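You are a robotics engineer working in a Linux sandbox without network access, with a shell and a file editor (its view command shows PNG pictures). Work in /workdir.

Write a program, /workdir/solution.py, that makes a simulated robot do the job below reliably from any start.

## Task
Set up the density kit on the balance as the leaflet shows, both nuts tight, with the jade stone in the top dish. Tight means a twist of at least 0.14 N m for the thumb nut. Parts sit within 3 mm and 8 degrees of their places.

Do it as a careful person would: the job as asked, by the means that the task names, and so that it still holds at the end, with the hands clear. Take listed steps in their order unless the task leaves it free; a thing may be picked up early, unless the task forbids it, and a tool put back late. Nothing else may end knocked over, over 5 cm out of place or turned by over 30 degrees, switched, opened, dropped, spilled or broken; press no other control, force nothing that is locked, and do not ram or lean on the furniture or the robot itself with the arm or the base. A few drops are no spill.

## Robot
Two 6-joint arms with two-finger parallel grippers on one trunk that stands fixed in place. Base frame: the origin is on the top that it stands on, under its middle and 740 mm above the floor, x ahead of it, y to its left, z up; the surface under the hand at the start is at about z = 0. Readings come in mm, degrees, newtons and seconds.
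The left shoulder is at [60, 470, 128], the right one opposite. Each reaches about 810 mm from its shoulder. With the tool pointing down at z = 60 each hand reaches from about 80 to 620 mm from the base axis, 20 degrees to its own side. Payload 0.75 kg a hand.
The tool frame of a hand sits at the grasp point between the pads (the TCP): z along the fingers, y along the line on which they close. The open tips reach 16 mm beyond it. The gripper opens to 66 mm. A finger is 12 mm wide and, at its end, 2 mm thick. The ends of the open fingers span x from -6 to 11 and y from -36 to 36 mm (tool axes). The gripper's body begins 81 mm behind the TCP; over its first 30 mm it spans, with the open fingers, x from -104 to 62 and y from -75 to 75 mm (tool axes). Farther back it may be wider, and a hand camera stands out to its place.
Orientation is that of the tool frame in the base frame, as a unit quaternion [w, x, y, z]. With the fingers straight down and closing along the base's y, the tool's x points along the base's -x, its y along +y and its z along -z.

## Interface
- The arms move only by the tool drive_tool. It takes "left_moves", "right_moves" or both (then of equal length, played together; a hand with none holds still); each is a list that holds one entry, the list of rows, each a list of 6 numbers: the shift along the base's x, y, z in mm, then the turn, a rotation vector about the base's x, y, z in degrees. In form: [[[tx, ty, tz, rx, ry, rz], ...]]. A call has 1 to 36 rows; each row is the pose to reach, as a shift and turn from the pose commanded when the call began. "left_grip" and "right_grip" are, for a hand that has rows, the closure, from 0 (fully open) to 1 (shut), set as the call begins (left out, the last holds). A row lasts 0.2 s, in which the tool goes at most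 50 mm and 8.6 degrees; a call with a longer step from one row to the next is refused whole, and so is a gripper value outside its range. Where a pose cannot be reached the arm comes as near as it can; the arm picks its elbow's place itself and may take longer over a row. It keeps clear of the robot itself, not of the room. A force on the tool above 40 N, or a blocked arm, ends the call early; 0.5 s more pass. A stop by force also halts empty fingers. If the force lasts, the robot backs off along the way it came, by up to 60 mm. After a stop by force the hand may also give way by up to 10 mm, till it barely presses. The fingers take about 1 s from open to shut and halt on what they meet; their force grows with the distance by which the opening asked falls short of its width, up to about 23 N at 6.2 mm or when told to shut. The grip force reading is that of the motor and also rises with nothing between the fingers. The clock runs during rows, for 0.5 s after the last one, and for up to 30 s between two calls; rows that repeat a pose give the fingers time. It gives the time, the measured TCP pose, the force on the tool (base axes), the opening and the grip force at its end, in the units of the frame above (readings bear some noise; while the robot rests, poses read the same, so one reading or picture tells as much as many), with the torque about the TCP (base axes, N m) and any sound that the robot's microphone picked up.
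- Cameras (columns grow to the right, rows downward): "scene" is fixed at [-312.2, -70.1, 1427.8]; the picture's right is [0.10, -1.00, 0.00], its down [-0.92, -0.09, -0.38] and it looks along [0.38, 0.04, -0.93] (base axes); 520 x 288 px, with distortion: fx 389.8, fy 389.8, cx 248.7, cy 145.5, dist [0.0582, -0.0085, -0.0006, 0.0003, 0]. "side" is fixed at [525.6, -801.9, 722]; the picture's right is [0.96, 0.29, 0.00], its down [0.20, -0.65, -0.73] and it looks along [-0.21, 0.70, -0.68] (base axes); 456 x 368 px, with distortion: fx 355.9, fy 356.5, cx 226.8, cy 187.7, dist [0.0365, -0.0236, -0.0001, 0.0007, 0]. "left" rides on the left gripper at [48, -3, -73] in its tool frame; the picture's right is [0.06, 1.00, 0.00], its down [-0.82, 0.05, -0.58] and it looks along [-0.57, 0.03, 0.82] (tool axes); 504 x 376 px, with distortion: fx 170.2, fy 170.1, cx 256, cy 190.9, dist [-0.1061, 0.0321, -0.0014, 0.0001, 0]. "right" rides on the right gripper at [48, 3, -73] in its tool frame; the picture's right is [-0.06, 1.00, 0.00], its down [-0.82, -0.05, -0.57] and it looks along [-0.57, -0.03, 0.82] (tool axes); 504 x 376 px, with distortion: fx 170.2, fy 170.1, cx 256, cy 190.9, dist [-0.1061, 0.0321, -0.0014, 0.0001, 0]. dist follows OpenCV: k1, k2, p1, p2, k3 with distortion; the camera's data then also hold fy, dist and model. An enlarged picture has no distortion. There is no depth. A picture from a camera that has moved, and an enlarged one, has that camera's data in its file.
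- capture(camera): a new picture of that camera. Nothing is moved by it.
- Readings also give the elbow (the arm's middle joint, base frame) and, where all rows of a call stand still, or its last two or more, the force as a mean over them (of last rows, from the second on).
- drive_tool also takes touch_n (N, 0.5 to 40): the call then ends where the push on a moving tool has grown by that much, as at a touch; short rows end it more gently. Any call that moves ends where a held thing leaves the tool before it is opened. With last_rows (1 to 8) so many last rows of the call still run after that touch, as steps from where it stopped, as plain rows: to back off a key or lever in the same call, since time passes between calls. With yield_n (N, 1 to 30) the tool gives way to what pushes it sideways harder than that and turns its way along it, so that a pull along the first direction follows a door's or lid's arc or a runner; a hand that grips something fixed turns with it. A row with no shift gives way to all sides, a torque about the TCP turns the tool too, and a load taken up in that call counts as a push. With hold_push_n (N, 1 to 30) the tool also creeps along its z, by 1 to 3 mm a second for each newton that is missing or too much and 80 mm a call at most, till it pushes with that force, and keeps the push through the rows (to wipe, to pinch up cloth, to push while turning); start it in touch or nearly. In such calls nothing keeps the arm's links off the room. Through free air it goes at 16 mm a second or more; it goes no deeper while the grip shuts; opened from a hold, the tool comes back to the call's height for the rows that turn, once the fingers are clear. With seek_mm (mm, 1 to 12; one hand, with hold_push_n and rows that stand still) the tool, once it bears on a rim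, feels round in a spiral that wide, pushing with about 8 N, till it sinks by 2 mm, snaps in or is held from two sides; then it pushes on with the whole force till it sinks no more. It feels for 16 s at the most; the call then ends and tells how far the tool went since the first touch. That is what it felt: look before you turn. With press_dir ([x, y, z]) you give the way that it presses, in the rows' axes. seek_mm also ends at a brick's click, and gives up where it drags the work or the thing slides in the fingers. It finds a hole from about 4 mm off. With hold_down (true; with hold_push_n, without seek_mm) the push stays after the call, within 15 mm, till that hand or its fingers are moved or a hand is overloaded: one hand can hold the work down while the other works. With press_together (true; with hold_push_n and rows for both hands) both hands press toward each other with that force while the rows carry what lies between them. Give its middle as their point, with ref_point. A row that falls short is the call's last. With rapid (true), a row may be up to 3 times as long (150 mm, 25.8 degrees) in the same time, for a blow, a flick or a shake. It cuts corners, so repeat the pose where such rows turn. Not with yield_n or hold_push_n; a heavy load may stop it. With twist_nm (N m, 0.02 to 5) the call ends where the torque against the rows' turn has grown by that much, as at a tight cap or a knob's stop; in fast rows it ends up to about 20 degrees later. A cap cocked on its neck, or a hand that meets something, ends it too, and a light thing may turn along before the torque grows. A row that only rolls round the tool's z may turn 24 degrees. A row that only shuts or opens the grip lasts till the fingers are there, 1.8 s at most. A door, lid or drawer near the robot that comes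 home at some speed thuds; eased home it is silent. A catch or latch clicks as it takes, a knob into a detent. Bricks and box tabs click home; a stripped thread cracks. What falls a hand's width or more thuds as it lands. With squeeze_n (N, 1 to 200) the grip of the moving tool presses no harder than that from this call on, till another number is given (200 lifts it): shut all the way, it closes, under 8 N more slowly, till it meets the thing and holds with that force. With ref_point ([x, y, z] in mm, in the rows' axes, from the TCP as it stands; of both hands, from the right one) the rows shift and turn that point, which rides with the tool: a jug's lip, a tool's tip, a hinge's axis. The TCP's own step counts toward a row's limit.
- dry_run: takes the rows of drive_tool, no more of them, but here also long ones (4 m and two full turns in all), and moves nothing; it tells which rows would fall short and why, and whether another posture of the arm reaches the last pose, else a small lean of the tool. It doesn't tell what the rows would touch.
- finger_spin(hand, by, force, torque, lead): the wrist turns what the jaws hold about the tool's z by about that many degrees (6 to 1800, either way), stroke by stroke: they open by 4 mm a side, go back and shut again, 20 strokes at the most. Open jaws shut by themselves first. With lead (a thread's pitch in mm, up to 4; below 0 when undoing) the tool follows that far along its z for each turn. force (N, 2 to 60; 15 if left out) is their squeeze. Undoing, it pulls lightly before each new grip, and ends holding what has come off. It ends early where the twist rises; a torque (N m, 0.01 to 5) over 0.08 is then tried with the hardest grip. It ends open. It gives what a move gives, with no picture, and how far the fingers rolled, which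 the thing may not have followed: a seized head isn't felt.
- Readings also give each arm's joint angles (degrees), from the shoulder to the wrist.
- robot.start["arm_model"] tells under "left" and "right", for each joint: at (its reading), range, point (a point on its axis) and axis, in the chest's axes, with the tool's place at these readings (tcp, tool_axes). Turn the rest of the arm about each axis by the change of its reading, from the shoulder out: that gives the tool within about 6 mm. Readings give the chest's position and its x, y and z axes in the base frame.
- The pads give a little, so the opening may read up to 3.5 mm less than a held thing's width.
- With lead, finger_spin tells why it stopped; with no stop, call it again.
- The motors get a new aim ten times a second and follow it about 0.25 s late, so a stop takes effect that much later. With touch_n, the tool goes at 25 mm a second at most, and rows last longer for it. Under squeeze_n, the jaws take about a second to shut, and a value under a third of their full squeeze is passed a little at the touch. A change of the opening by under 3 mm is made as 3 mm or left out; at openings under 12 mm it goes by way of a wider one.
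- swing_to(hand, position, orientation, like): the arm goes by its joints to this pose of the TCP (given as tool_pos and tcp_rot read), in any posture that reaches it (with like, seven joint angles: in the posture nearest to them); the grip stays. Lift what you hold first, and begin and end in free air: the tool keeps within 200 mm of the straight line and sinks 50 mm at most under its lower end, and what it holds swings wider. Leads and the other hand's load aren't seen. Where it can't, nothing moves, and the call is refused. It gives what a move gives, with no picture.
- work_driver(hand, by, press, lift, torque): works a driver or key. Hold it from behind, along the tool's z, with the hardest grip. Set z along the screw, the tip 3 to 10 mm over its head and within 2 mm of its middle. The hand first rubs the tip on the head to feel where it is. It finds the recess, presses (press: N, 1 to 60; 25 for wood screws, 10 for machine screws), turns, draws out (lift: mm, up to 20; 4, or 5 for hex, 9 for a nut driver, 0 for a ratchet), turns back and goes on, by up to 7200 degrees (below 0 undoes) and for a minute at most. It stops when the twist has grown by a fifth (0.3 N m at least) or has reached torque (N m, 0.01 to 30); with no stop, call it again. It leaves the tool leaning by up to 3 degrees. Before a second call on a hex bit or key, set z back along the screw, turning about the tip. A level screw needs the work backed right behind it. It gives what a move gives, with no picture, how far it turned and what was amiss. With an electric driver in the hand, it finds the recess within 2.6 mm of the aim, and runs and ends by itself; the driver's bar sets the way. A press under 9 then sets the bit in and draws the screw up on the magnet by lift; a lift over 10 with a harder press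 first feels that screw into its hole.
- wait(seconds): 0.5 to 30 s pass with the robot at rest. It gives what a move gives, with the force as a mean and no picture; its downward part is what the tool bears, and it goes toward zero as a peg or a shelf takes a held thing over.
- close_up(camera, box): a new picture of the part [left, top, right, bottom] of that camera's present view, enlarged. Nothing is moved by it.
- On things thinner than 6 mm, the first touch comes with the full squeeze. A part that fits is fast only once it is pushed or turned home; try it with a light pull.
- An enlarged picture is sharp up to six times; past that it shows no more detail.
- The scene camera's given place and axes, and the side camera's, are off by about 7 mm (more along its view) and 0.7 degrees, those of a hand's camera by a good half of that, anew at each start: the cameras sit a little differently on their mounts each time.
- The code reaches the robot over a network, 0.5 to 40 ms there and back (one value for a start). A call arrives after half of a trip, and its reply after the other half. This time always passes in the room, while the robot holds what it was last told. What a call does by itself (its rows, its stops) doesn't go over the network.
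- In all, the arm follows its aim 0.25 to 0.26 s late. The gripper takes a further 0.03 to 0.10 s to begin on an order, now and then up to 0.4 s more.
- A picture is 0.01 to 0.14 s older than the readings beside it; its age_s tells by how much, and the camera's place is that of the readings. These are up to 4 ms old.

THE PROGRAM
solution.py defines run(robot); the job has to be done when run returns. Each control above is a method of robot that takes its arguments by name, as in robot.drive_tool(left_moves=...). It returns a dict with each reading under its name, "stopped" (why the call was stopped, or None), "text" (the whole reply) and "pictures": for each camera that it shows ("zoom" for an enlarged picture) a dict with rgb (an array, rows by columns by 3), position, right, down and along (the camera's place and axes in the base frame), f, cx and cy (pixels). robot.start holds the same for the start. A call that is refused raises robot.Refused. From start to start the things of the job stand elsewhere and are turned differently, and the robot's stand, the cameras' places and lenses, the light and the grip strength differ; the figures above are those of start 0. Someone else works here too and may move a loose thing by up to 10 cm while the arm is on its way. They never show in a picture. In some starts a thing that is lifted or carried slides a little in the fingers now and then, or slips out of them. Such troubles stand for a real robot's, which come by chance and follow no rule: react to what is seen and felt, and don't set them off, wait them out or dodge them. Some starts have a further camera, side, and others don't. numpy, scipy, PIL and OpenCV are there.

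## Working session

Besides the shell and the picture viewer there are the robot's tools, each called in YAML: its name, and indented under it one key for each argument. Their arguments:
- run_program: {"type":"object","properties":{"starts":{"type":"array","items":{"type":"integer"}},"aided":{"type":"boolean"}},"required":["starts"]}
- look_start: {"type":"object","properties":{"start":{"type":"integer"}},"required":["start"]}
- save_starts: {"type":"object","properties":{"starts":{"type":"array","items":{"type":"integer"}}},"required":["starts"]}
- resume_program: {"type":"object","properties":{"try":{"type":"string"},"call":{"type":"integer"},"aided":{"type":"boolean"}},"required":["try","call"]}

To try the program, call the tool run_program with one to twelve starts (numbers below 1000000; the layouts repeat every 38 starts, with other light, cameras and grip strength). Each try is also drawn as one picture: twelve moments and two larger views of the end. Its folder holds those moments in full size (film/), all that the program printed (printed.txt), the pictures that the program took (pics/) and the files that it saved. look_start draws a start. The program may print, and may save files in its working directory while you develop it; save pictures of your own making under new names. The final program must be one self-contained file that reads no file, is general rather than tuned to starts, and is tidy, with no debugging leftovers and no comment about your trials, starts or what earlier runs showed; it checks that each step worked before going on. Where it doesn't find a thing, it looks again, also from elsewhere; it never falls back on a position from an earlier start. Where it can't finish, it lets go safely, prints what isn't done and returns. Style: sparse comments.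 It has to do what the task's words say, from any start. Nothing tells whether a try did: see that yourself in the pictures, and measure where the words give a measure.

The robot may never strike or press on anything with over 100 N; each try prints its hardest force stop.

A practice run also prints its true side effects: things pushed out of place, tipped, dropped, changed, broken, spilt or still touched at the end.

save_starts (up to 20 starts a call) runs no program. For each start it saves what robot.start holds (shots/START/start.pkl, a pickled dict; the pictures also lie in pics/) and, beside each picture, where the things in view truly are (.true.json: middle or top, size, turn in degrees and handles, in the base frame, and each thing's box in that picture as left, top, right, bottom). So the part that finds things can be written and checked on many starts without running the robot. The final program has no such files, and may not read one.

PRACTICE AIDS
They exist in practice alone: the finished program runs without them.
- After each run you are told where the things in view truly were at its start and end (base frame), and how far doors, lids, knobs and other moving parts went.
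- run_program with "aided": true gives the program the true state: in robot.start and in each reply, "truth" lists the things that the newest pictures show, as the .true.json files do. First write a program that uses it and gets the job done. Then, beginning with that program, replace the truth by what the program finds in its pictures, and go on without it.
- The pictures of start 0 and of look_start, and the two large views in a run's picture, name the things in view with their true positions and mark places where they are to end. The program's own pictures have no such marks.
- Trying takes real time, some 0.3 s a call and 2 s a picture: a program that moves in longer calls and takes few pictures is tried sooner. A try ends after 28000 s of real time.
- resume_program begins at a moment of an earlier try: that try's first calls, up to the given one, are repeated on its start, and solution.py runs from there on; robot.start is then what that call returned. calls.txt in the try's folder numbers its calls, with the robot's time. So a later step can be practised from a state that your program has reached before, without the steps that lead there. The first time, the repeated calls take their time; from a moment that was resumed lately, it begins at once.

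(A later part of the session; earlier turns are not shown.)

```bash
cd /workdir && cat src/h_job.py
```

```text
# ---------------------------------------------------------------- the job
def step(name, base, seat, gate, slack, short=0.0, lift=45):
    """The hand sets the part down short of its seat by short. From gate above that it is in a hole with that slack."""
    return SimpleNamespace(name=name, base=base, seat=seat, gate=gate, slack=slack, short=short, lift=lift)


THREAD, PITCH = 4.8, 0.8
FULL_TURN = 360 * THREAD / PITCH
STEPS = [
    step('collar', 'balance', shift(z=41.5), 22.5, 0.9),
    step('frame', 'balance', shift(z=53), 11, 0.8),
    step('weight', 'frame', shift(79.7, 0, 12), 11, 0.9),
    step('weight', 'frame', shift(-79.7, 0, 12), 11, 0.9),
    step('bridge', 'balance', shift(z=36.5), 5, 0.5),
    step('beaker', 'bridge', shift(z=39), 6, 1.0),
    step('post', 'bridge', shift(0, -43.1, 39), 16, 0.35),
    step('thermometer', 'post', shift(0, 25, 9.6), 68, 0.9, lift=80),
    step('bar', 'frame', shift(z=129), 22, 0.7),
    step('nut', 'frame', shift(50, 0, 139), 12 - THREAD, 0.7, THREAD),
    step('nut', 'frame', shift(-50, 0, 139), 12 - THREAD, 0.7, THREAD),
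    step('hanger', 'bar', shift(z=-92), 102, 1.5, lift=112),
    step('dish', 'hanger', shift(z=112), 7, 0.8),
    step('jade', 'dish', shift(z=12), 5, 3.5),
]
STORED = {
    'thermometer': step('thermometer', 'holder', shift(-5, -6, 60), 68, 0.9),
    'hanger': step('hanger', 'holder', shift(52, -6, 26), 102, 1.5),
}
TIPS = (4, 0, 12)
GRID = np.mgrid[-3:3.1:0.25, -3:3.1:0.25].reshape(2, -1).T
ROCKING = spread(0.3, 0.3, 0.4, 2.5, 2.5, 1)
ASTRAY = spread(2, 2, 2, 3, 3, 3)


class Job:
    def __init__(self, robot):
        self.robot, self.belief = robot, Belief()
        self.arms = [Arm(robot, self.belief, side) for side in ('left', 'right')]
        names = ['balance', 'holder', 'leaflet'] + [s.name for s in STEPS]
        self.things = [Thing(self.belief, name) for name in names]
        for name, s in STORED.items():
            self.the(name).put(self.the('holder'), s.seat, spread(1, 1, 0.4, 1, 1, 0.1))
            self.the(name).located = True
        self.eyes = Eyes(robot, self.belief, self.arms, self.things)
        self.plan = Planner(self.arms, self.things)
        self.placed, self.last, self.ready, self.inspected = {}, self.arms[0], False, False

    def the(self, name):
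        return next(t for t in self.things if t.name == name)

    # ------------------------------------------------------------ moving about
    @staticmethod
    def moving(arm, stopped):
        if stopped:
            raise Trouble('the %s arm was stopped: %s' % (arm.side, stopped))

    def go(self, arm, T, **options):
        self.moving(arm, arm.follow(*self.plan.way(arm, T), **options))

    def slide(self, arm, T, pace=0.4, **options):
        self.moving(arm, arm.follow(arm.line(T), pace, **options))

    def hop(self, arm, T, rise, free=True):
        self.moving(arm, arm.hop(T, rise, free))

    def back_off(self, arm, height):
        """Straight up, as far as the arm reaches."""
        for T in (raised(arm.hand.pose, share * height) for share in (1, 0.7, 0.45, 0.2)):
            if arm.joints(T) is not None:
                return self.slide(arm, T)

    def rise(self):
        """Both hands up over all that may stand on the table."""
        for arm in self.arms:
            for q in self.plan.above(arm, arm.q, 210 - arm.hand.pose[2, 3]) if arm.hand.pose[2, 3] < 190 else ():
                self.go(arm, fk(arm.base, q), rest=0)

    def park(self, arm):
        T = shift(300, 480 * arm.sign - 20, 300) @ ry(175)
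        if norm(diff(T, arm.hand.pose)[:3]) > 30 and not arm.held:
            self.go(arm, T, rest=0)

    def use(self, arm):
        self.park(self.plan.other(arm))
        self.last = arm

    def view(self, arm, point, distance, taken=(), floor=0):
        """Bring the hand's camera to see the point; gives the tool's pose, or None."""
        T = self.plan.view(arm, point, distance, taken, floor)[1]
        if T is not None:
            self.use(arm)
            self.go(arm, T)
        return T

    # ------------------------------------------------------------ finding
    def learn_arm(self, arm):
        """Learn the camera's place on the hand, then the joints' offsets from views of the balance."""
        for width in (26, 66):
            arm.grip(width)
            self.eyes.calibrate(arm)
        balance, taken, good = self.the('balance'), [], 0
        floor = 0 if all(t.found for t in self.things) else 175
        for distance in (260, 220, 190, 190, 240):
            T = self.view(arm, apply(balance.pose, (0, -15, 42)), distance, taken, floor) if good < 3 else None
            if T is not None:
                taken.append(T)
                good += bool(self.eyes.match(balance, self.eyes.picture(arm, bounds(balance, 15)), arm))
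        if not good:
            balance.located = False
            raise Trouble('the %s hand does not see the balance' % arm.side)
        arm.known = True

    def look_at(self, point, distance, points, odds, floor=0):
        """Bring the empty hand that sees most of the points, by their odds, before the point; gives that arm or None."""
        best = NEVER, None, None
        for arm in [a for a in self.arms if not a.held]:
            cost, T = self.plan.view(arm, point, distance, (), floor,
                                     lambda T: 10 * odds @ self.eyes.sees(arm, T, points) / odds.sum())
            best = min(best, (cost + (arm is not self.last), T, arm), key=lambda b: b[0])
        _, T, arm = best
        if arm:
            self.use(arm)
            arm.grip(66)
            self.go(arm, T)
        return arm

    def look_closely(self, thing):
        points = (bounds(thing) + thing.middle) / 2
        return self.look_at(thing.middle, 130 + np.ptp(points, axis=0).max(), points, np.ones(len(points)))

    def examine(self, thing):
        """Tell from near by how a fallen thing lies."""
        arm, middle, points = self.look_closely(thing), thing.middle, bounds(thing, 22)
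        if arm:
            dud = thing.name, thing.pose[:3, 3]
            self.lose(thing)
            self.eyes.search(arm, (middle[:2] - 20, middle[:2] + 20), self.eyes.picture(arm, points))
            self.eyes.duds += [dud] * (not thing.found)

    def search(self, wanted, near=None):
        """Look for the things until they are found: round the point near first, then all over the table."""
        self.eyes.expect(near)
        for k in range(13):
            if all(t.found for t in wanted):
                break
            self.rise()
            if k in (0 if near is None else 2, 8):
                for arm in self.arms:
                    self.park(arm)
                self.eyes.search(self.eyes, TABLE)
            else:
                point, odds = self.eyes.likeliest()
                arm = self.look_at(point, 340, PLACES, odds, 190)
                if arm:
                    self.eyes.search(arm, (point[:2] - 190, point[:2] + 190))
            for thing in wanted:
                if thing.found and thing.fell:
                    self.examine(thing)

    def seek(self, thing, s):
        """Find a part: in a seat over which it was lost, or on the table."""
        last = thing.pose
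        for home in [h for h in (s, STORED.get(s.name)) if h and thing.fell]:
            base, seat = self.seat_of(home)
            if base.found and norm((base.pose @ seat - last)[:2, 3]) < 25:
                thing.put(base, seat @ shift(z=home.short), spread(1, 1, 1.5, 1, 1, 0.1))
                thing.located = True
                arm = self.look_closely(thing)
                if arm and self.see(arm, thing, 2):
                    return
                thing.put(None, last, np.eye(6))
                self.lose(thing)
        root = thing.root if thing.located else thing
        self.search([root], root.middle if root.pose[:2, 3].any() else None)

    def lose(self, thing, fell=False):
        thing.hang_on(None)
        thing.located, thing.fell, thing.turned, thing.firm = False, thing.fell or fell, 0.0, 0

    # ------------------------------------------------------------ looking
    def see(self, arm, thing, doubt=0.0):
        """Look at a thing that stands somewhere, perhaps up to some times doubt (mm) off where it is believed."""
        margin = 4 + 2.5 * (doubt + np.sqrt(np.diag(self.belief.doubt(thing, arm.camera))[:3].max()))
        pic = self.eyes.picture(arm, bounds(thing, margin))
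        wider = spread(doubt, doubt, 0.7 * doubt, 1, 1, doubt / 2) if doubt else None
        if thing.parent in self.things:
            self.eyes.match(thing.parent, pic, arm, wider)
        return self.eyes.match(thing, pic, arm, wider)

    def see_held(self, arm, pic=None, jolt=1):
        """Find how the held thing sits between the fingers, in which it may slide and pivot."""
        thing = arm.held
        pads = shift(4, 0, 10)
        thing.loosen(about(thing.local, pads, spread(0.1, 0.02, 0.1, 0.05, 0.25 * jolt, 0.05)))
        pic = pic or self.eyes.picture(arm, bounds(thing, 8))
        seen = self.eyes.match(thing, pic, arm, about(thing.local, pads, spread(2, 0.2, 2, 1, 5, 1)))
        if seen is False:
            wider = about(thing.local, pads, spread(4, 0.3, 4, 1.5, 12, 1.5))
            if thing.name == 'frame':
                wider += about(thing.local, pose(pads[:3, 3], thing.local[:3, :3]), spread(0, 0, 0, 0, 0, 14))
            seen = self.eyes.match(thing, self.eyes.picture(arm, bounds(thing, 30)), arm, wider)
        arm.unseen = 0 if seen else arm.unseen + (seen is False)
        if arm.unseen > 2 or not arm.gripping:
            raise Trouble('the %s is not seen in the hand' % thing.name)
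        return seen

    def see_kit(self, arm, points):
        """Fit the balance and all that is on it in one picture; gives the picture and what fitted."""
        pic, seen = self.eyes.picture(arm, points), {}
        for thing in [self.the('balance'), *self.placed.values()]:
            rocks = thing.name == 'frame'
            if thing.parent:
                thing.loosen(spread(0.03, 0.03, 0.03, *[0.12 if rocks else 0.04] * 3))
            seen[thing] = self.eyes.match(thing, pic, arm, ROCKING if rocks else None)
            if rocks and seen[thing] is False:
                seen[thing] = self.eyes.match(thing, pic, arm, spread(0.5, 0.5, 3, 5, 5, 3))
        return pic, seen

    def see_seat(self, arm, base, seat, s, whole=False, jolt=1):
        """One picture of the held thing where it meets the rim of its seat, and of what is round that."""
        thing = arm.held
        low, high = thing.shape.skin()[1:]
        level = np.clip(s.gate - self.stance(thing, base, seat, s)[1], 0, high[2] - 5)
        reach = np.maximum(high[:2] + 6, 42 if base.name == 'bar' else 26)
        points = [corners(thing.pose, *zip(np.r_[low[:2], level] - 3, np.r_[high[:2] + 3, min(high[2], level + 25)])),
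                  corners(base.pose @ seat, *zip(np.r_[-reach, max(s.gate - 24, -6)], np.r_[reach, s.gate]))]
        if whole:
            points += [bounds(t) for t in (base, thing, base.root)]
        pic, seen = self.see_kit(arm, np.vstack(points))
        if base not in seen:
            seen[base] = self.eyes.match(base, pic, arm)
        self.see_held(arm, pic, jolt)
        return any(seen.values())

    # ------------------------------------------------------------ taking and setting down
    def settle(self, arm, goal, point, limits, tries=5):
        """Hop until the point, carried by the tool, is within the limits of where the tool's pose goal has it."""
        bias = np.zeros(6)
        for attempt in range(tries + 1):
            miss = np.r_[apply(arm.hand.pose, point) - apply(goal, point), diff(arm.hand.pose, goal)[3:]]
            share = np.abs(miss) / limits
            if max(norm(share[:2]), *share[2:]) < 1 + 0.1 * attempt:
                return True
            bias += 0.3 * np.clip(miss, -2, 2) * (attempt > 0)
            if attempt < tries:
                self.hop(arm, moved(goal, -bias), 5)
        return False

    def close_on(self, arm, thing, G, width):
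        arm.grip(0)
        if not width - 5 < arm.width < width + 3:
            raise Trouble('the grip on the %s reads %.1f mm' % (thing.name, arm.width))
        thing.hang_on(arm.hand)
        arm.held, arm.held_width, arm.unseen = thing, arm.width, 0
        A = adjoint(G @ shift(4, 0, 10))
        thing.loosen(A @ spread(0.5, 2, 0.4, 1.5, 1.0, 2 * (thing.kind.period > 0 or G[2, 2] > -0.5)) @ A.T)
        off = untwist(inv(G @ shift(4, 0, 10)) @ inv(thing.local) @ shift(4, 0, 10))
        H = np.linalg.inv(spread(99, 0.25, 99, 0.6, 99, 0.6 if thing.name in ('bar', 'bridge', 'post') else 99))
        self.belief.learn(np.linalg.inv(A) @ self.belief.between(thing, arm.hand), H, H @ off)

    def still_there(self, arm, thing, doubt, blind=False):
        """Make sure of the thing below the hand, or else give it up as moved."""
        seen = self.see(arm, thing, doubt)
        if seen is False or not (seen or blind):
            if self.see(arm, thing, 12):
                return
            self.eyes.duds.append((thing.name, thing.pose[:3, 3]))
            if thing.parent is self.the('holder') and not self.see(arm, thing.parent):
                thing = thing.parent
            self.lose(thing)
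            raise Trouble('the %s is not where it was' % thing.name)

    def pick(self, arm, thing, G, width, lift, spare=18):
        self.use(arm)
        arm.grip(min(66, width + spare))
        self.go(arm, raised(thing.pose @ G, 45))
        self.still_there(arm, thing, 7)
        arm.misses.append(thing.pose @ G)
        for height in (24, 7):
            if norm((thing.pose @ G - arm.hand.pose)[:2, 3]) > 20:
                raise Trouble('the %s has been moved' % thing.name)
            self.slide(arm, raised(thing.pose @ G, height))
            self.still_there(arm, thing, 0, True)
            if height > 10:
                self.settle(arm, raised(thing.pose @ G, height), TIPS, (3.5, 3.5, 6, 2, 2, 2))
        self.slide(arm, thing.pose @ G, 0.2)
        self.settle(arm, thing.pose @ G, TIPS, (1.5, 1.5, 1.1, 1.5, 1.5, 1.5))
        if norm((thing.pose @ G - arm.hand.pose)[:3, 3]) > 4.5:
            raise Trouble('the %s hand does not get at the %s' % (arm.side, thing.name))
        home = thing.pose
        self.close_on(arm, thing, G, width)
        arm.misses.pop()
        self.draw_out(arm, home, 0, lift)

    def draw_out(self, arm, home, start, end):
        """Lift the held thing along the axis of the pose home, keeping its foot on that axis."""
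        thing = arm.held
        for height in np.linspace(start, end, int(np.ceil((end - start) / 45)) + 1)[1:]:
            self.slide(arm, raised(home, height) @ inv(thing.local))
            self.see_held(arm)
            if thing.name == 'hanger' and 60 < height < 85:
                self.settle(arm, raised(home, height) @ inv(thing.local), thing.local[:3, 3], (1.5, 1.5, 4, 2, 2, 4))

    def let_go(self, arm, base, seat=None, slack=0.0):
< truncated lines 307-404 >
...ble('the %s does not go in' % thing.name)

    def find_again(self, arm, thing):
        """Follow the balance or the holder, with all that is on it, when it has been moved."""
        for owner in (arm, self.eyes):
            if self.eyes.match(thing, self.eyes.picture(owner, bounds(thing, 100)), owner, spread(35, 35, 1, 0, 0, 10)):
                return
        raise Trouble('the %s is not where it was' % thing.name)

    # ------------------------------------------------------------ the nuts
    def swivel(self, arm, X, H, start, end, **options):
        """Turn the tool, at H on the pose X, clockwise down the thread; gives how far it went."""
        before, path = arm.hand.pose, [arm.q]
        for a in np.linspace(start, end, int(abs(end - start) / 5) + 2)[1:]:
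            q = ik(arm.base, X @ shift(z=-PITCH * a / 360) @ rz(-a) @ H, path[-1])
            if q is None:
                break
            path.append(q)
        arm.follow(path, **options)
        return wrap(-yaw_of(arm.hand.pose @ inv(before)) - 155) + 155

    def stroke(self, arm, nut, X, span):
        """One clockwise stroke, in short steps where the nut may come home; gives how far it went."""
        H, a = inv(X) @ arm.hand.pose, 0
        while a < span and arm.gripping and not nut.tight:
            resists = a > 0 and arm.twist > 0.14 or nut.firm
            end = min(span, a + max(FULL_TURN - 70 - nut.turned, 7 if resists else 18))
            nut.turned += self.swivel(arm, X, H, a, end, free=False)
            a = end
            if nut.turned > 0.9 * FULL_TURN and arm.gripping:
                # Weak fingers slip round the seated nut before the higher reading is reached.
                nut.firm += arm.twist > (0.21 if nut.turned < FULL_TURN + 200 else 0.175)
        return a

    def screw(self, arm, base, seat, G):
        """Run the held nut down its thread stroke by stroke, and tighten it."""
        nut = arm.held
        nut.hang_on(base)
        arm.held = None
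        for _ in range(60):
            X = base.pose @ seat @ pose((inv(seat) @ nut.local)[:3, 3])
            span = self.plan.arc(arm, nut, X, G, 36)
            turned = self.stroke(arm, nut, X, span)
            if nut.tight:
                self.slide(arm, raised(arm.hand.pose, -1.5), 0.2, free=False)
            arm.relax()
            arm.grip(36)
            depth = THREAD * min(nut.turned / FULL_TURN, 1)
            nut.put(base, seat @ shift(z=-depth), spread(0.25, 0.25, 0.5, 0.5, 0.5, 0.1))
            if nut.tight:
                return self.back_off(arm, 30)
            if span < 20 or nut.turned > 2 * FULL_TURN:
                break
            self.swivel(arm, nut.pose, G, turned, 0)
            pic, _ = self.see_kit(arm, corners(nut.pose, (-35, 35), (-25, 25), (-12, 20)))
            if not self.eyes.match(nut, pic, arm, spread(1, 1, 1.5, 1, 1, 0.1)):
                raise Trouble('the nut is not seen on its stud')
            self.settle(arm, base.pose @ seat @ pose((inv(seat) @ nut.local)[:3, 3]) @ G, TIPS, (1.5, 1.5, 1.4, 1.5, 1.5, 3))
            arm.grip(0)
        raise Trouble('the nut does not get tight')

    def regrip(self, nut, base, seats):
        """Take hold of a nut that is on its thread already."""
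        ends = self.plan.strokes(nut, [base.pose @ X for X in seats], nut.kind.grips, 45, 12)
        if not ends:
            raise Trouble('no grip turns the nut')
        (arm, i), (_, k) = min(ends.items(), key=lambda e: e[1][0] + nut.kind.grips[e[0][1]][2])
        nut.relabel(rz(yaw_of(inv(nut.local) @ seats[k])))
        self.pick(arm, nut, *nut.kind.grips[i][:2], 0)
        return arm, nut.kind.grips[i][0], seats[k]

    # ------------------------------------------------------------ one part from its place to its seat
    def seat_of(self, s):
        base, seat = self.the(s.base), s.seat
        if s.name == 'post' and apply(base.on(self.the('balance')), seat[:3, 3])[1] > 0:
            seat = rz(180) @ seat
        return base, seat

    def hand_over(self, giver, X, G, width):
        taker, thing = self.plan.other(giver), giver.held
        taker.grip(min(66, width + 14))
        self.go(giver, X @ inv(thing.local))
        self.see_held(giver)
        self.go(taker, thing.pose @ G @ shift(z=-60))
        try:
            for back in (28, 14, 0):
                seen = self.see(taker, thing, 3 * (back > 20))
                if not seen and back < 20:
                    raise Trouble('the %s hand does not see the %s' % (taker.side, thing.name))
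                self.slide(taker, thing.pose @ G @ shift(z=-back))
            self.see(taker, thing)
            self.settle(taker, thing.pose @ G, TIPS, (1.3, 1.3, 1.3, 1.2, 1.2, 1.2))
            self.close_on(taker, thing, G, width)
            giver.held = None
        finally:
            empty = taker if giver.held else giver
            empty.grip(min(66, (width if giver.held else giver.width) + 15))
            self.slide(empty, empty.hand.pose @ shift(z=-50))
            self.use(self.plan.other(empty))
        self.see_held(taker)

    def fetch(self, thing, base, seats, s):
        """Get the thing into a hand that can set it on one of the seats; gives that arm, the grip and the seat."""
        grips, upright = thing.kind.grips, thing.pose[2, 2] > 0.8
        finish = self.plan.strokes if s.name == 'nut' else self.plan.holds
        ends = finish(thing, [base.pose @ X for X in seats], grips, s.gate + 22, 12)
        onward = {key: cost + grips[key[1]][2] for key, (cost, _) in ends.items()}
        takes, lift = (grips, s.lift) if upright else (self.plan.takes(thing), 45)
        if not upright:
            ways = self.plan.rightings(thing, takes, onward)
            onward = {key: way[0] for key, way in ways.items()}
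        for spare in (18, 18, 8, 8):
            turns = thing.turns()
            starts = self.plan.holds(thing, [thing.pose @ S for S in turns], takes, lift, spare)
            cost, key = min(((starts[k][0] + onward[k], k) for k in starts if k in onward), default=(NEVER, None),
                            key=lambda c: c[0])
            spot = None
            if cost > min(onward.values(), default=0) + 4 and thing.parent is None:
                first = {k: c + takes[k[1]][2] / 2 for k, (c, _) in starts.items()}
                other, via, X = self.plan.stopover(thing, takes, first, onward)
                if other + 2 < cost:
                    key, spot = via, X
            if key is None:
                continue
            (arm, i), (G, width, _) = key, takes[key[1]]
            thing.relabel(turns[starts[key][1]])
            self.pick(arm, thing, G, width, lift, spare)
            if spot is not None:
                self.put_down(arm, spot)
                continue
            if not upright:
                _, i, spin, X = ways[key]
                if X is None:
                    self.stow(arm)
                    raise Trouble('the %s had to be stood up' % thing.name)
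                thing.relabel(spin)
                self.hand_over(arm, X @ spin, *grips[i][:2])
                arm = self.plan.other(arm)
            return arm, grips[i][0], seats[ends[arm, i][1]]
        if thing.parent is None:
            self.eyes.duds.append((thing.name, thing.pose[:3, 3]))
            self.lose(thing)
        raise Trouble('no grip brings the %s to its place' % thing.name)

    def in_hand(self, thing, base, seats, s):
        """As fetch, for a thing that is held already; one that is held unfitly is put down."""
        for arm in self.arms:
            if arm.held is thing:
                self.see_held(arm)
                grip = inv(thing.local), arm.width, 0
                finish = self.plan.strokes if s.name == 'nut' else self.plan.holds
                end = finish(thing, [base.pose @ X for X in seats], [grip], s.gate + 22, 12).get((arm, 0))
                if end:
                    return arm, grip[0], seats[end[1]]
                self.stow(arm)
                raise Trouble('the %s had to be put down' % thing.name)
        return None

    def in_place(self, thing, s, leeway=0.0):
        base, seat = self.seat_of(s)
        T = inv(seat) @ thing.on(base)
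        low, high = thing.shape.skin()[1:]
        miss = apply(T, (low + high) / 2) - (low + high) / 2 if not thing.kind.period else T[:3, 3]
        turned = abs(wrap(yaw_of(T), thing.kind.period)) if thing.kind.period else 0
        return norm(miss[:2]) < 2 + s.slack and abs(miss[2]) < 2.5 + leeway and max(angle(T[:3, 2], UP), turned) < 7.5

    def covered(self, thing):
        """Whether a later part sits on the thing, which then cannot have gone."""
        return any(t.parent is thing or thing.name == 'collar' != t.name for t in self.placed.values())

    def confirm(self, arm, thing, s, leeway=0.0):
        """See the part in its place, if need be from other sides too."""
        taken, ever = [], False
        for k in range(4):
            pic, _ = self.see_kit(arm, bounds(thing, 25))
            seen = self.eyes.match(thing, pic, arm, ASTRAY * (1 + 3 * k))
            if seen and self.in_place(thing, s, leeway):
                return
            ever = ever or seen
            taken.append(arm.hand.pose)
            if k == 3 or self.view(arm, bounds(thing).mean(0), 170, taken) is None:
                break
        if not ever and not self.covered(thing):
            self.lose(thing, True)
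        raise Trouble('the %s is not in its place' % thing.name)

    def part_for(self, s):
        """Of the parts of that name, the one on the seat, or else the one on the seat's side of the table."""
        base, seat = self.seat_of(s)
        goal = (base.pose @ seat)[:3, 3]
        side = min(self.arms, key=lambda arm: norm(goal - arm.base))
        spare = [t for t in self.things if t.name == s.name and t not in self.placed.values()]
        return min(spare, key=lambda t: (t.parent not in self.eyes.hands, not t.found, norm(t.pose[:3, 3] - goal) > 30,
                                         norm(t.pose[:3, 3] - side.base)))

    def mount(self, k):
        s = STEPS[k]
        if not self.part_for(s).found:
            self.seek(self.part_for(s), s)
        thing, (base, seat) = self.part_for(s), self.seat_of(s)
        if not thing.found:
            thing.fell = True
            raise Trouble('the %s is not to be found' % s.name)
        seats = [seat @ S @ shift(z=s.short) for S in thing.kind.turns]
        if thing.parent is base and self.in_place(thing, s, s.short):
            arm = self.last
            if s.name == 'nut' and not thing.tight:
                arm, G, start = self.regrip(thing, base, seats)
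        else:
            arm, G, start = self.in_hand(thing, base, seats, s) or self.fetch(thing, base, seats, s)
            self.insert(arm, base, start, s)
        if s.name == 'nut' and arm.held:
            self.screw(arm, base, start, G)
        elif arm.held:
            self.let_go(arm, base, start @ shift(z=-s.short), s.slack)
        self.confirm(arm, thing, s)
        self.placed[k] = thing

    # ------------------------------------------------------------ when something has gone wrong
    def stow(self, arm):
        """Set the held thing down where it is safe."""
        thing, G = arm.held, inv(arm.held.local)
        arm.unseen, obstacles = -9, self.plan.obstacles(arm, [thing])
        if thing.name in STORED:
            s, holder = STORED[thing.name], self.the('holder')
            seats = [s.seat @ S for S in thing.kind.turns]
            k = self.plan.best_pose(arm, [holder.pose @ X for X in seats], G, opening(arm.width), 45, obstacles)[1]
            if k is not None:
                self.insert(arm, holder, seats[k], s)
                return self.let_go(arm, holder, seats[k], s.slack)
        for rests, drop in ((thing.kind.rests, 0), (thing.kind.falls, 0), (thing.kind.rests + [np.eye(4)], 8)):
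            X = self.plan.stand(arm, thing, G, arm.width, sorted(rests, key=lambda R: -R[2, :3] @ thing.pose[2, :3]), drop)
            if X is not None:
                self.put_down(arm, X)
                return self.lose(thing, True)
        raise Trouble('there is no place to put the %s down' % thing.name)

    def clear_hands(self, stow=True):
        for arm in self.arms:
            if arm.held and not arm.gripping:
                self.lose(arm.held, True)
                arm.held = None
            if arm.held and stow:
                self.stow(arm)
            elif not arm.held and arm.hand.pose[2, 3] < 260:
                arm.grip(max(arm.width, min(arm.held_width + 14, 66)))
                for q in self.plan.above(arm, arm.q, 25):
                    arm.follow(self.plan.sample(arm, [arm.q, q]), 0.4, free=False)

    # ------------------------------------------------------------ the whole
    def prepare(self):
        self.search([self.the('balance')])
        if not self.the('balance').found:
            raise Trouble('the balance is not to be found')
        for arm in self.arms:
            if not arm.known:
                self.learn_arm(arm)
        self.search(self.things)
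        self.ready = True

    def inspect(self):
        """Look the finished kit over; a part that is seen out of its place counts as not done."""
        arm = self.last
        self.view(arm, apply(self.the('balance').pose, (0, 0, 130)), 210)
        pic, seen = self.see_kit(arm, np.vstack([bounds(t, 10) for t in self.placed.values()]))
        for k, thing in list(self.placed.items()):
            if seen[thing] is False and not self.covered(thing) or not self.in_place(thing, STEPS[k]):
                del self.placed[k]
                self.confirm(arm, thing, STEPS[k])
                self.placed[k] = thing
        self.inspected = True

    def left_to_do(self):
        return [k for k in range(len(STEPS)) if k not in self.placed]

    def advance(self):
        if not self.ready:
            self.prepare()
        elif self.left_to_do():
            self.mount(self.left_to_do()[0])
        else:
            self.inspect()

    def attempt(self, action):
        try:
            action()
            return True
        except (Trouble, self.robot.Refused, np.linalg.LinAlgError) as trouble:
            print('Trouble:', trouble)
            return False

    def work(self):
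        failures = 0
        for _ in range(4 * len(STEPS)):
            if self.inspected or failures > 6:
                break
            if failures:
                self.attempt(lambda: self.clear_hands(stow=failures % 3 == 0))
            failures = 0 if self.attempt(self.advance) else failures + 1
        if failures:
            self.attempt(self.clear_hands)
        for arm in self.arms:
            self.attempt(lambda: self.park(arm))


def run(robot):
    job = Job(robot)
    job.work()
    left = [STEPS[k].name for k in job.left_to_do()]
    print('Not done: ' + ', '.join(left) if left else 'The density kit is set up.')
```

```bash
cd /workdir && sed -n 305,406p src/h_job.py && cat dev_tail.py
```

```text
    def let_go(self, arm, base, seat=None, slack=0.0):
        thing = arm.held
        arm.relax()
        thing.hang_on(base)
        width, arm.held = arm.width, None
        arm.grip(min(66, width + 14))
        if seat is not None:
            thing.put(base, seat, spread(slack / 2, slack / 2, 0.5, 0.5, 0.5, 1))
        self.back_off(arm, 30)

    def put_down(self, arm, X):
        thing = arm.held
        self.go(arm, raised(X, 40) @ inv(thing.local))
        self.see_held(arm)
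        self.slide(arm, raised(X, 5) @ inv(thing.local))
        self.settle(arm, raised(X, 5) @ inv(thing.local), TIPS, (4, 4, 3, 1.2, 1.2, 4))
        self.slide(arm, raised(X, -2.5) @ inv(thing.local), 0.2, free=False, rest=1)
        self.let_go(arm, None)
        thing.loosen(about(thing.pose, pose(thing.pose[:3, 3]), spread(1.5, 1.5, 2, 2, 2, 2)))
        self.belief.pin(thing, None, moved(X, diff(thing.pose, X) * (1, 1, 0, 0, 0, 1)), (5, 5, 5, 5, 5, 5))

    # ------------------------------------------------------------ fitting a part into its seat
    @staticmethod
    def stance(thing, base, seat, s):
        """How the thing misses its seat at the level of the rim, and its height over the seat."""
        T = inv(seat) @ thing.on(base)
        x, y, _ = apply(T, (0, 0, np.clip(s.gate - T[2, 3], 0, s.gate)))
        return np.array([x, y, 0, 0, 0, yaw_of(T) * (thing.kind.period > 0)]), T[2, 3]

    @staticmethod
    def over(arm, base, seat, height, aside=np.zeros(6)):
        """The tool's pose that has the held thing at the height over its seat."""
        return base.pose @ seat @ shift(z=height) @ twist(aside) @ inv(arm.held.local)

    def sink(self, arm, base, seat, s, aside):
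        """Lower the held thing in its hole as far as it goes; gives the height left."""
        now, stride = self.stance(arm.held, base, seat, s)[1], 6
        for _ in range(10):
            goal = self.over(arm, base, seat, max(now - stride, -1.5 if now < 8 else 3), aside)
            self.slide(arm, goal, 0.25, free=False, rest=1)
            before, now = now, self.stance(arm.held, base, seat, s)[1]
            if now < 0.8 or now > before - 1.5:
                break
            stride = min(2 * stride, 25)
        self.see_seat(arm, base, seat, s)
        return self.stance(arm.held, base, seat, s)[1]

    def touch_rim(self, thing, base, seat, s):
        """Take in that the held thing bears on the rim of its seat."""
        T = inv(seat) @ thing.on(base)
        self.belief.pin(thing, base, seat @ raised(T, s.gate - T[2, 3]), (99, 99, 0.8, 99, 99, 99))

    def tap(self, arm, base, seat, s):
        """Tap the held thing onto its seat, learning from each miss where the arm lands and where the hole is."""
        level, bias, odds, aloft, deep = s.gate, np.zeros(6), None, True, 0
        for k in range(26):
            if odds is None:
                odds = (1 + (GRID ** 2).sum(1) / 0.7) ** -2.2
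            aside = np.r_[max(GRID, key=lambda p: odds @ np.exp(-((GRID - p) ** 2).sum(1) / 0.7)), 0, 0, 0, 0]
            low = level + 3 if aloft else max(level - 4.5, -2)
            self.hop(arm, self.over(arm, base, seat, low, aside - bias), max(level + 4 - low, 5), aloft)
            self.see_seat(arm, base, seat, s, whole=k % 9 == 8, jolt=1 if aloft else 3)
            miss, now = self.stance(arm.held, base, seat, s)
            if not aloft and (now < level - 2 or now < 1.5) and norm(miss[:2]) < s.slack + 2.5:
                level = now if now < 0.8 else self.sink(arm, base, seat, s, aside - bias)
                if level < 1.5:
                    return True
                odds = None
                continue
            deep += max(level, now) < min(0.35 * s.gate, 5.5)
            if deep == 2:
                return True
            if not aloft and level == s.gate and -1.5 < now - level < 6:
                self.touch_rim(arm.held, base, seat, s)
                miss, _ = self.stance(arm.held, base, seat, s)
            gain = 0.5 if k == 0 else max(0.4, 0.8 - 0.1 * k)
            bias += gain * np.clip(miss - aside, -2.5, 2.5)
            if not aloft:
                odds = odds * (1 - 0.7 * np.exp(-((GRID - miss[:2]) ** 2).sum(1) / (2 * s.slack ** 2)))
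            aloft = level > s.gate - 2 and norm((miss - aside)[:2]) > 1.6 + 0.1 * k
        return False

    def insert(self, arm, base, seat, s):
        thing = arm.held
        self.go(arm, self.over(arm, base, seat, s.gate + 22))
        if not self.see_seat(arm, base, seat, s, whole=True, jolt=4):
            self.find_again(arm, base.root)
            self.go(arm, self.over(arm, base, seat, s.gate + 22))
        self.see_seat(arm, base, seat, s)
        self.slide(arm, self.over(arm, base, seat, s.gate + 6), 0.3)
        if s.name == 'jade':
            self.see_seat(arm, base, seat, s)
            self.slide(arm, self.over(arm, base, seat, 3), 0.2)
            self.settle(arm, self.over(arm, base, seat, 3), TIPS, (1, 1, 1, 2, 2, 4))
            self.slide(arm, self.over(arm, base, seat, -1.5), 0.2, free=False)
        elif not self.tap(arm, base, seat, s):
            arm.misses.append(self.over(arm, base, seat, 0))
            self.draw_out(arm, base.pose @ seat, self.stance(thing, base, seat, s)[1], s.gate + 22)
            raise Trouble('the %s does not go in' % thing.name)

    def find_again(self, arm, thing):


# ================================================================ DEV ONLY
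import pickle, time, traceback, os, sys
np.set_printoptions(precision=2, suppress=True, linewidth=200)
class Recorder:
    def __init__(s, robot, n0=0):
        s.robot, s.start, s.n, s.log, s.clock = robot, robot.start, n0, [], 0
        s.Refused = getattr(robot, 'Refused', Exception)
    def __getattr__(s, name):
        def call(**k):
            r = getattr(s.robot, name)(**k); s.n += 1; s.clock = r.get('clock', s.clock)
            s.log.append((s.n, name, k, {a: b for a, b in r.items() if a not in ('pictures',)}))
            if r.get('stopped'): say('STOPPED', r['stopped'])
            if 'sound' in r.get('text', '') or 'heard' in r.get('text', ''): say('SOUND', [l for l in r['text'].split('\n') if 'sound' in l or 'heard' in l])
            return r
        return call
REC = None; OUT = None; T0 = time.time()
def say(*a):
    if OUT: print('%4d %5.0f' % (REC.n, time.time() - T0), *a, file=OUT, flush=True)
JOBKEYS = ('ready', 'inspected')
def save_state(job, path, extra=None):
    nodes = job.belief.nodes; ix = lambda n: None if n is None else nodes.index(n)
    st = dict(P=job.belief.P, n=REC.n, extra=extra, placed={k: ix(t) for k, t in job.placed.items()}, nodes=[], arms=[], job={k: getattr(job, k) for k in JOBKEYS}, last=job.arms.index(job.last))
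    for n in nodes:
        st['nodes'].append({k: (ix(v) if k == 'parent' else v) for k, v in vars(n).items() if k in ('parent', 'local', 'located', 'fell', 'turned', 'firm', 'q', 'offset', 'play') })
    for a in job.arms: st['arms'].append(dict(x=a.lag.x, P=a.lag.P, held=ix(a.held), plain={k: getattr(a, k) for k in ('aim', 'width', 'known', 'held_width', 'unseen', 'reply') if k != 'reply'}))
    pickle.dump(st, open(path, 'wb'))
def load_state(job, path):
    st = pickle.load(open(path, 'rb')); nodes = job.belief.nodes; job.belief.P = st['P']
    for n, d in zip(nodes, st['nodes']):
        for k, v in d.items(): k != 'tight' and setattr(n, k, (None if v is None else nodes[v]) if k == 'parent' else v)
    for a, d in zip(job.arms, st['arms']):
        a.lag.x, a.lag.P, a.held = d['x'], d['P'], None if d['held'] is None else nodes[d['held']]; vars(a).update(d['plain'])
        a.hand.nudge(np.zeros(len(st['P'])))
    job.placed = {k: nodes[i] for k, i in st['placed'].items()}; vars(job).update(st['job']); job.last = job.arms[st['last']]
    return st
def truth_pose(t):
    c = np.array(t['centre'], float); n = t['name']
    if n == 'density balance': return shift(c[0], c[1]) @ rz(t['yaw']) @ shift(y=20)
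    if n == 'leaflet': return shift(c[0], c[1]) @ rz(t['yaw']) @ shift(y=-96)
    if n == 'thermometer post': return None
    return shift(c[0], c[1], t['foot_top_z'][0]) @ rz(t['yaw'])
NAMES = {'density balance': 'balance', 'dust collar': 'collar', 'weighing frame': 'frame', 'counterweight': 'weight', 'beaker bridge': 'bridge', 'small beaker': 'beaker', 'thermometer post': 'post', 'thermometer': 'thermometer', 'cross bar': 'bar', 'basket hanger': 'hanger', 'weighing dish': 'dish', 'jade stone': 'jade', 'thumb nut': 'nut', 'parts holder': 'holder', 'leaflet': 'leaflet'}
def post_poses(t):
    c = np.array(t['centre'], float); up = t['foot_top_z'][1] > 20
    rests = [rx(90)] if up else [rx(90) @ rz(90), rx(90) @ rz(-90)]
    return [pose([c[0], c[1], 17.3 if up else 4.9]) @ rz(t['yaw'] + a) @ R @ shift(0, -13.3, -39) for R in rests for a in (0, 90, 180, 270)]
def set_truth(job, truth, post=0):
    for t in truth:
        name = NAMES[t['name']]; th = next((x for x in job.things if x.name == name and not x.located), None)
        if th is None: continue
        T = post_poses(t)[post] if name == 'post' else truth_pose(t)
        A = adjoint(inv(T) @ pose(T[:3, 3]))
        th.put(None, T, A @ (spread(2, 2, 0, 0, 0, 2 if th.kind.period else .1) + FLAT * (30 if name == 'post' else 1)) @ A.T); th.located = True
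SHOW = {'n': None}
def flush_show():
    if SHOW['n'] is not None: cv2.imwrite('v/%04d.jpg' % SHOW['n'], SHOW['im'], [1, 88]); SHOW['n'] = None
def hook(job):
    os.makedirs('v', exist_ok=True); os.makedirs('m', exist_ok=True)
    measure = job.eyes.measure
    def m(node, group, pic, owner, screens, wider=0):
        T_before, doubt = node.pose, job.belief.doubt(node, owner.camera)
        f = measure(node, group, pic, owner, screens, wider); name = getattr(node, 'name', 'fingers'); shape = group[0][0]
        if sys._getframe(2).f_code.co_name == 'catch_up' or sys._getframe(1).f_code.co_name == 'catch_up':
            SHOW['cu'] = SHOW.get('cu', [])[-1:] + [f]
            a = SHOW['cu'][0]
            if np.ndim(wider) and f and f.count > 25 and f.score > max(GOOD_FIT, a.score + .04 if a and a.odd < 25 else 0): say('    CATCH UP %s %.2f -> %.2f n%d' % (name, a.score if a else 0, f.score, f.count), untwist(inv(T_before) @ f.T))
            return f
        if SHOW['n'] != REC.n:
            flush_show(); SHOW.update(n=REC.n, im=cv2.resize(cv2.cvtColor(pic.rgb, cv2.COLOR_RGB2BGR), None, fx=1.5, fy=1.5), k=0, recs=[])
            cv2.putText(SHOW['im'], '%d %s' % (REC.n, owner.side), (4, 16), 0, .55, (0, 0, 255), 1, cv2.LINE_AA)
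        if f and f.count >= 14:
            C = inv(owner.camera.pose); o = outline(pic, shape, C @ f.T, [(s, C @ S) for s, S in screens], 6)
            col = [(0, 0, 255), (0, 255, 0), (255, 255, 0), (255, 0, 255), (0, 255, 255)][SHOW['k'] % 5]; SHOW['k'] += 1
            for u in o.u: cv2.circle(SHOW['im'], tuple(int(round(a)) for a in ((u + .5) * 1.5 - .5) * 8), 6, col, -1, cv2.LINE_AA, 3)
            cv2.putText(SHOW['im'], '%s %.2f n%d odd%.0f' % (name, f.score, f.count, f.odd), (4, 16 + 16 * SHOW['k']), 0, .45, col, 1, cv2.LINE_AA)
            say('    fit %s%s %.2f n%d odd %.1f' % (name, '', f.score, f.count, f.odd), untwist(inv(T_before) @ f.T))
            SHOW['recs'].append(dict(name=name, T=C @ f.T, T0=C @ T_before, doubt=doubt, score=f.score, count=f.count, odd=f.odd, held=getattr(owner, 'held', None) is node))
            st = dict(recs=SHOW['recs'], side=owner.side, cam=dict(f=pic.f[0], fy=pic.f[1], cx=pic.c[0], cy=pic.c[1], dist=pic.dist), C=owner.camera.pose,
                      things=[(t.name, C @ t.pose) for t in job.things if t.found], hands=[(a.side, C @ a.hand.pose, a.width) for a in job.arms])
            pickle.dump(st, open('m/%04d.pkl' % REC.n, 'wb'))
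        return f
    job.eyes.measure = m
    def wrap_(name, before=None, after=None):
        fn = getattr(job, name, None)
        if fn is None: return
        def w(*a, **k):
            if before: say(name, before(*a, **k))
            r = fn(*a, **k)
            if after and after(r, *a, **k): say(name + '>', after(r, *a, **k))
            return r
        setattr(job, name, w)
    def rel(arm, base, seat, s):
        miss, h = job.stance(arm.held, base, seat, s); T = inv(seat) @ arm.held.on(base); sd = np.sqrt(np.diag(job.belief.doubt(arm.held, base)))
        return 'miss %s h %.1f yaw %.1f tilt %.1f sd %s F %s%s' % (miss[:2], h, miss[5], angle(T[:3, 2], UP), sd[:3].round(1), arm.reply[arm.side + '_force'], ' UNSEEN' * bool(arm.unseen))
    tilt = lambda T: 'tilt %.0f' % angle(T[:3, 2], -UP)
    wrap_('pick', lambda arm, thing, G, width, lift: '%s %s %s q %s' % (arm.side, thing.name, tilt(thing.pose @ G), ik(arm.base, thing.pose @ G).round(0)))
    wrap_('close_on', lambda arm, thing, G, width: untwist(inv(G) @ inv(thing.pose) @ arm.hand.pose), lambda r, arm, thing, G, width: 'width %.1f' % arm.width)
    wrap_('sink', None, lambda r, arm, *a: '%.1f' % r)
    wrap_('insert', lambda arm, base, seat, s, *a: '%s %s q %s' % (arm.side, s.name, ik(arm.base, base.pose @ seat @ inv(arm.held.local)).round(0)))
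    wrap_('see_seat', None, lambda r, arm, base, seat, s, *a, **k: '%s%s' % (rel(arm, base, seat, s), '' if r else ' NOKIT'))
    wrap_('lose', lambda t, *a: t.name); wrap_('stow', lambda arm: arm.held.name); wrap_('look_at', None, lambda r, p, d, *a: '%s %s d%.0f' % (r and r.side, np.round(p), d)); wrap_('examine', lambda t: t.name); wrap_('find_again', lambda arm, t: t.name); wrap_('regrip', lambda *a: '')
    wrap_('confirm', None, lambda r, arm, t, s, *a: '%s %s' % (t.name, untwist(inv(job.seat_of(s)[1]) @ t.on(job.seat_of(s)[0])).round(1)))
    adopt, search, attempt, advance = job.eyes.adopt, job.eyes.search, job.attempt, job.advance
    def adopt_(t, f, owner): adopt(t, f, owner); say('  FOUND', t.name, owner.side, '%.2f' % f.worth, t.middle.round(0), 'yaw %.0f lean %.0f' % (yaw_of(t.pose), angle(t.pose[:3, 2], UP)))
    def search_(owner, area, *a): search(owner, area, *a); say('searched', owner.side, 'missing', [t.name for t in job.things if not t.found])
    def attempt_(action):
        def act():
            try: action()
            except Exception as e:
                tb = traceback.extract_tb(sys.exc_info()[2]); say('TROUBLE', repr(e)[:170], '<'.join(f.name for f in tb[::-1] if f.name not in ('w', 'act', 'moving', 'advance_')))
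                if not isinstance(e, Trouble): say(traceback.format_exc())
                raise
        return attempt(act)
    def advance_():
        todo = job.left_to_do(); tag = '%d_%d' % (todo[0] if todo else 14, REC.n)
        if job.ready: checkpoint(job, tag); say('=== STEP', (todo[0], STEPS[todo[0]].name) if todo else 'inspect', 'clock', REC.clock)
        if job.ready and todo and todo[0] >= STOP_AT: job.inspected = True; return
        advance()
    job.eyes.adopt, job.eyes.search, job.attempt, job.advance = adopt_, search_, attempt_, advance_
    wrap_('put_down', lambda arm, X: X[:3, 3]); wrap_('hand_over', lambda arm, X, *a: X[:3, 3])
    def after_settle(r, arm, goal, point, *a, **k):
        return '%s %s' % (r, np.r_[apply(arm.hand.pose, point) - apply(goal, point), diff(arm.hand.pose, goal)[3:]])
    wrap_('settle', None, after_settle)
    wrap_('learn_arm', None, lambda r, arm: 'offsets %s sd %s' % (arm.hand.offset, np.sqrt(np.diag(job.belief.P)[arm.hand.slot])))
    wrap_('swivel', None, lambda r, arm, X, H, a, b, **k: '%.0f..%.0f went %.0f twist %.2f w %.1f F %s grip %s' % (a, b, r, arm.twist, arm.width, arm.reply[arm.side + '_force'], arm.reply[arm.side + '_finger_force']))
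    wrap_('see_kit', None, lambda r, arm, *a: 'frame %s' % untwist(inv(STEPS[1].seat) @ job.the('frame').on(job.the('balance')) @ rz(180 * (abs(yaw_of(job.the('frame').local)) > 90))) if 1 in job.placed and not arm.held else '')
    job.wrap_, job.rel = wrap_, rel
def begin(robot):
    """Sets up the recorder and the job, from a checkpoint where RESUME names one."""
    global REC, OUT
    OUT = open('log.txt', 'w'); REC = Recorder(robot)
    if RESUME:
        REC.start = pickle.load(open(os.path.dirname(RESUME) + '/start.pkl', 'rb'))
    pickle.dump(REC.start, open('start.pkl', 'wb'))
    job = Job(REC); st = None
    if RESUME:
        st = load_state(job, RESUME); REC.n = st['n']
    hook(job)
    return job, st
def finish():
    flush_show(); pickle.dump(REC.log, open('calls.pkl', 'wb')); say('END clock', REC.clock, 'cpu %.0f' % time.process_time())
def checkpoint(job, tag, extra=None):
    save_state(job, 'ck_%s.pkl' % tag, extra); say('CHECKPOINT', tag, 'call', REC.n)
STOP_AT = 99
```

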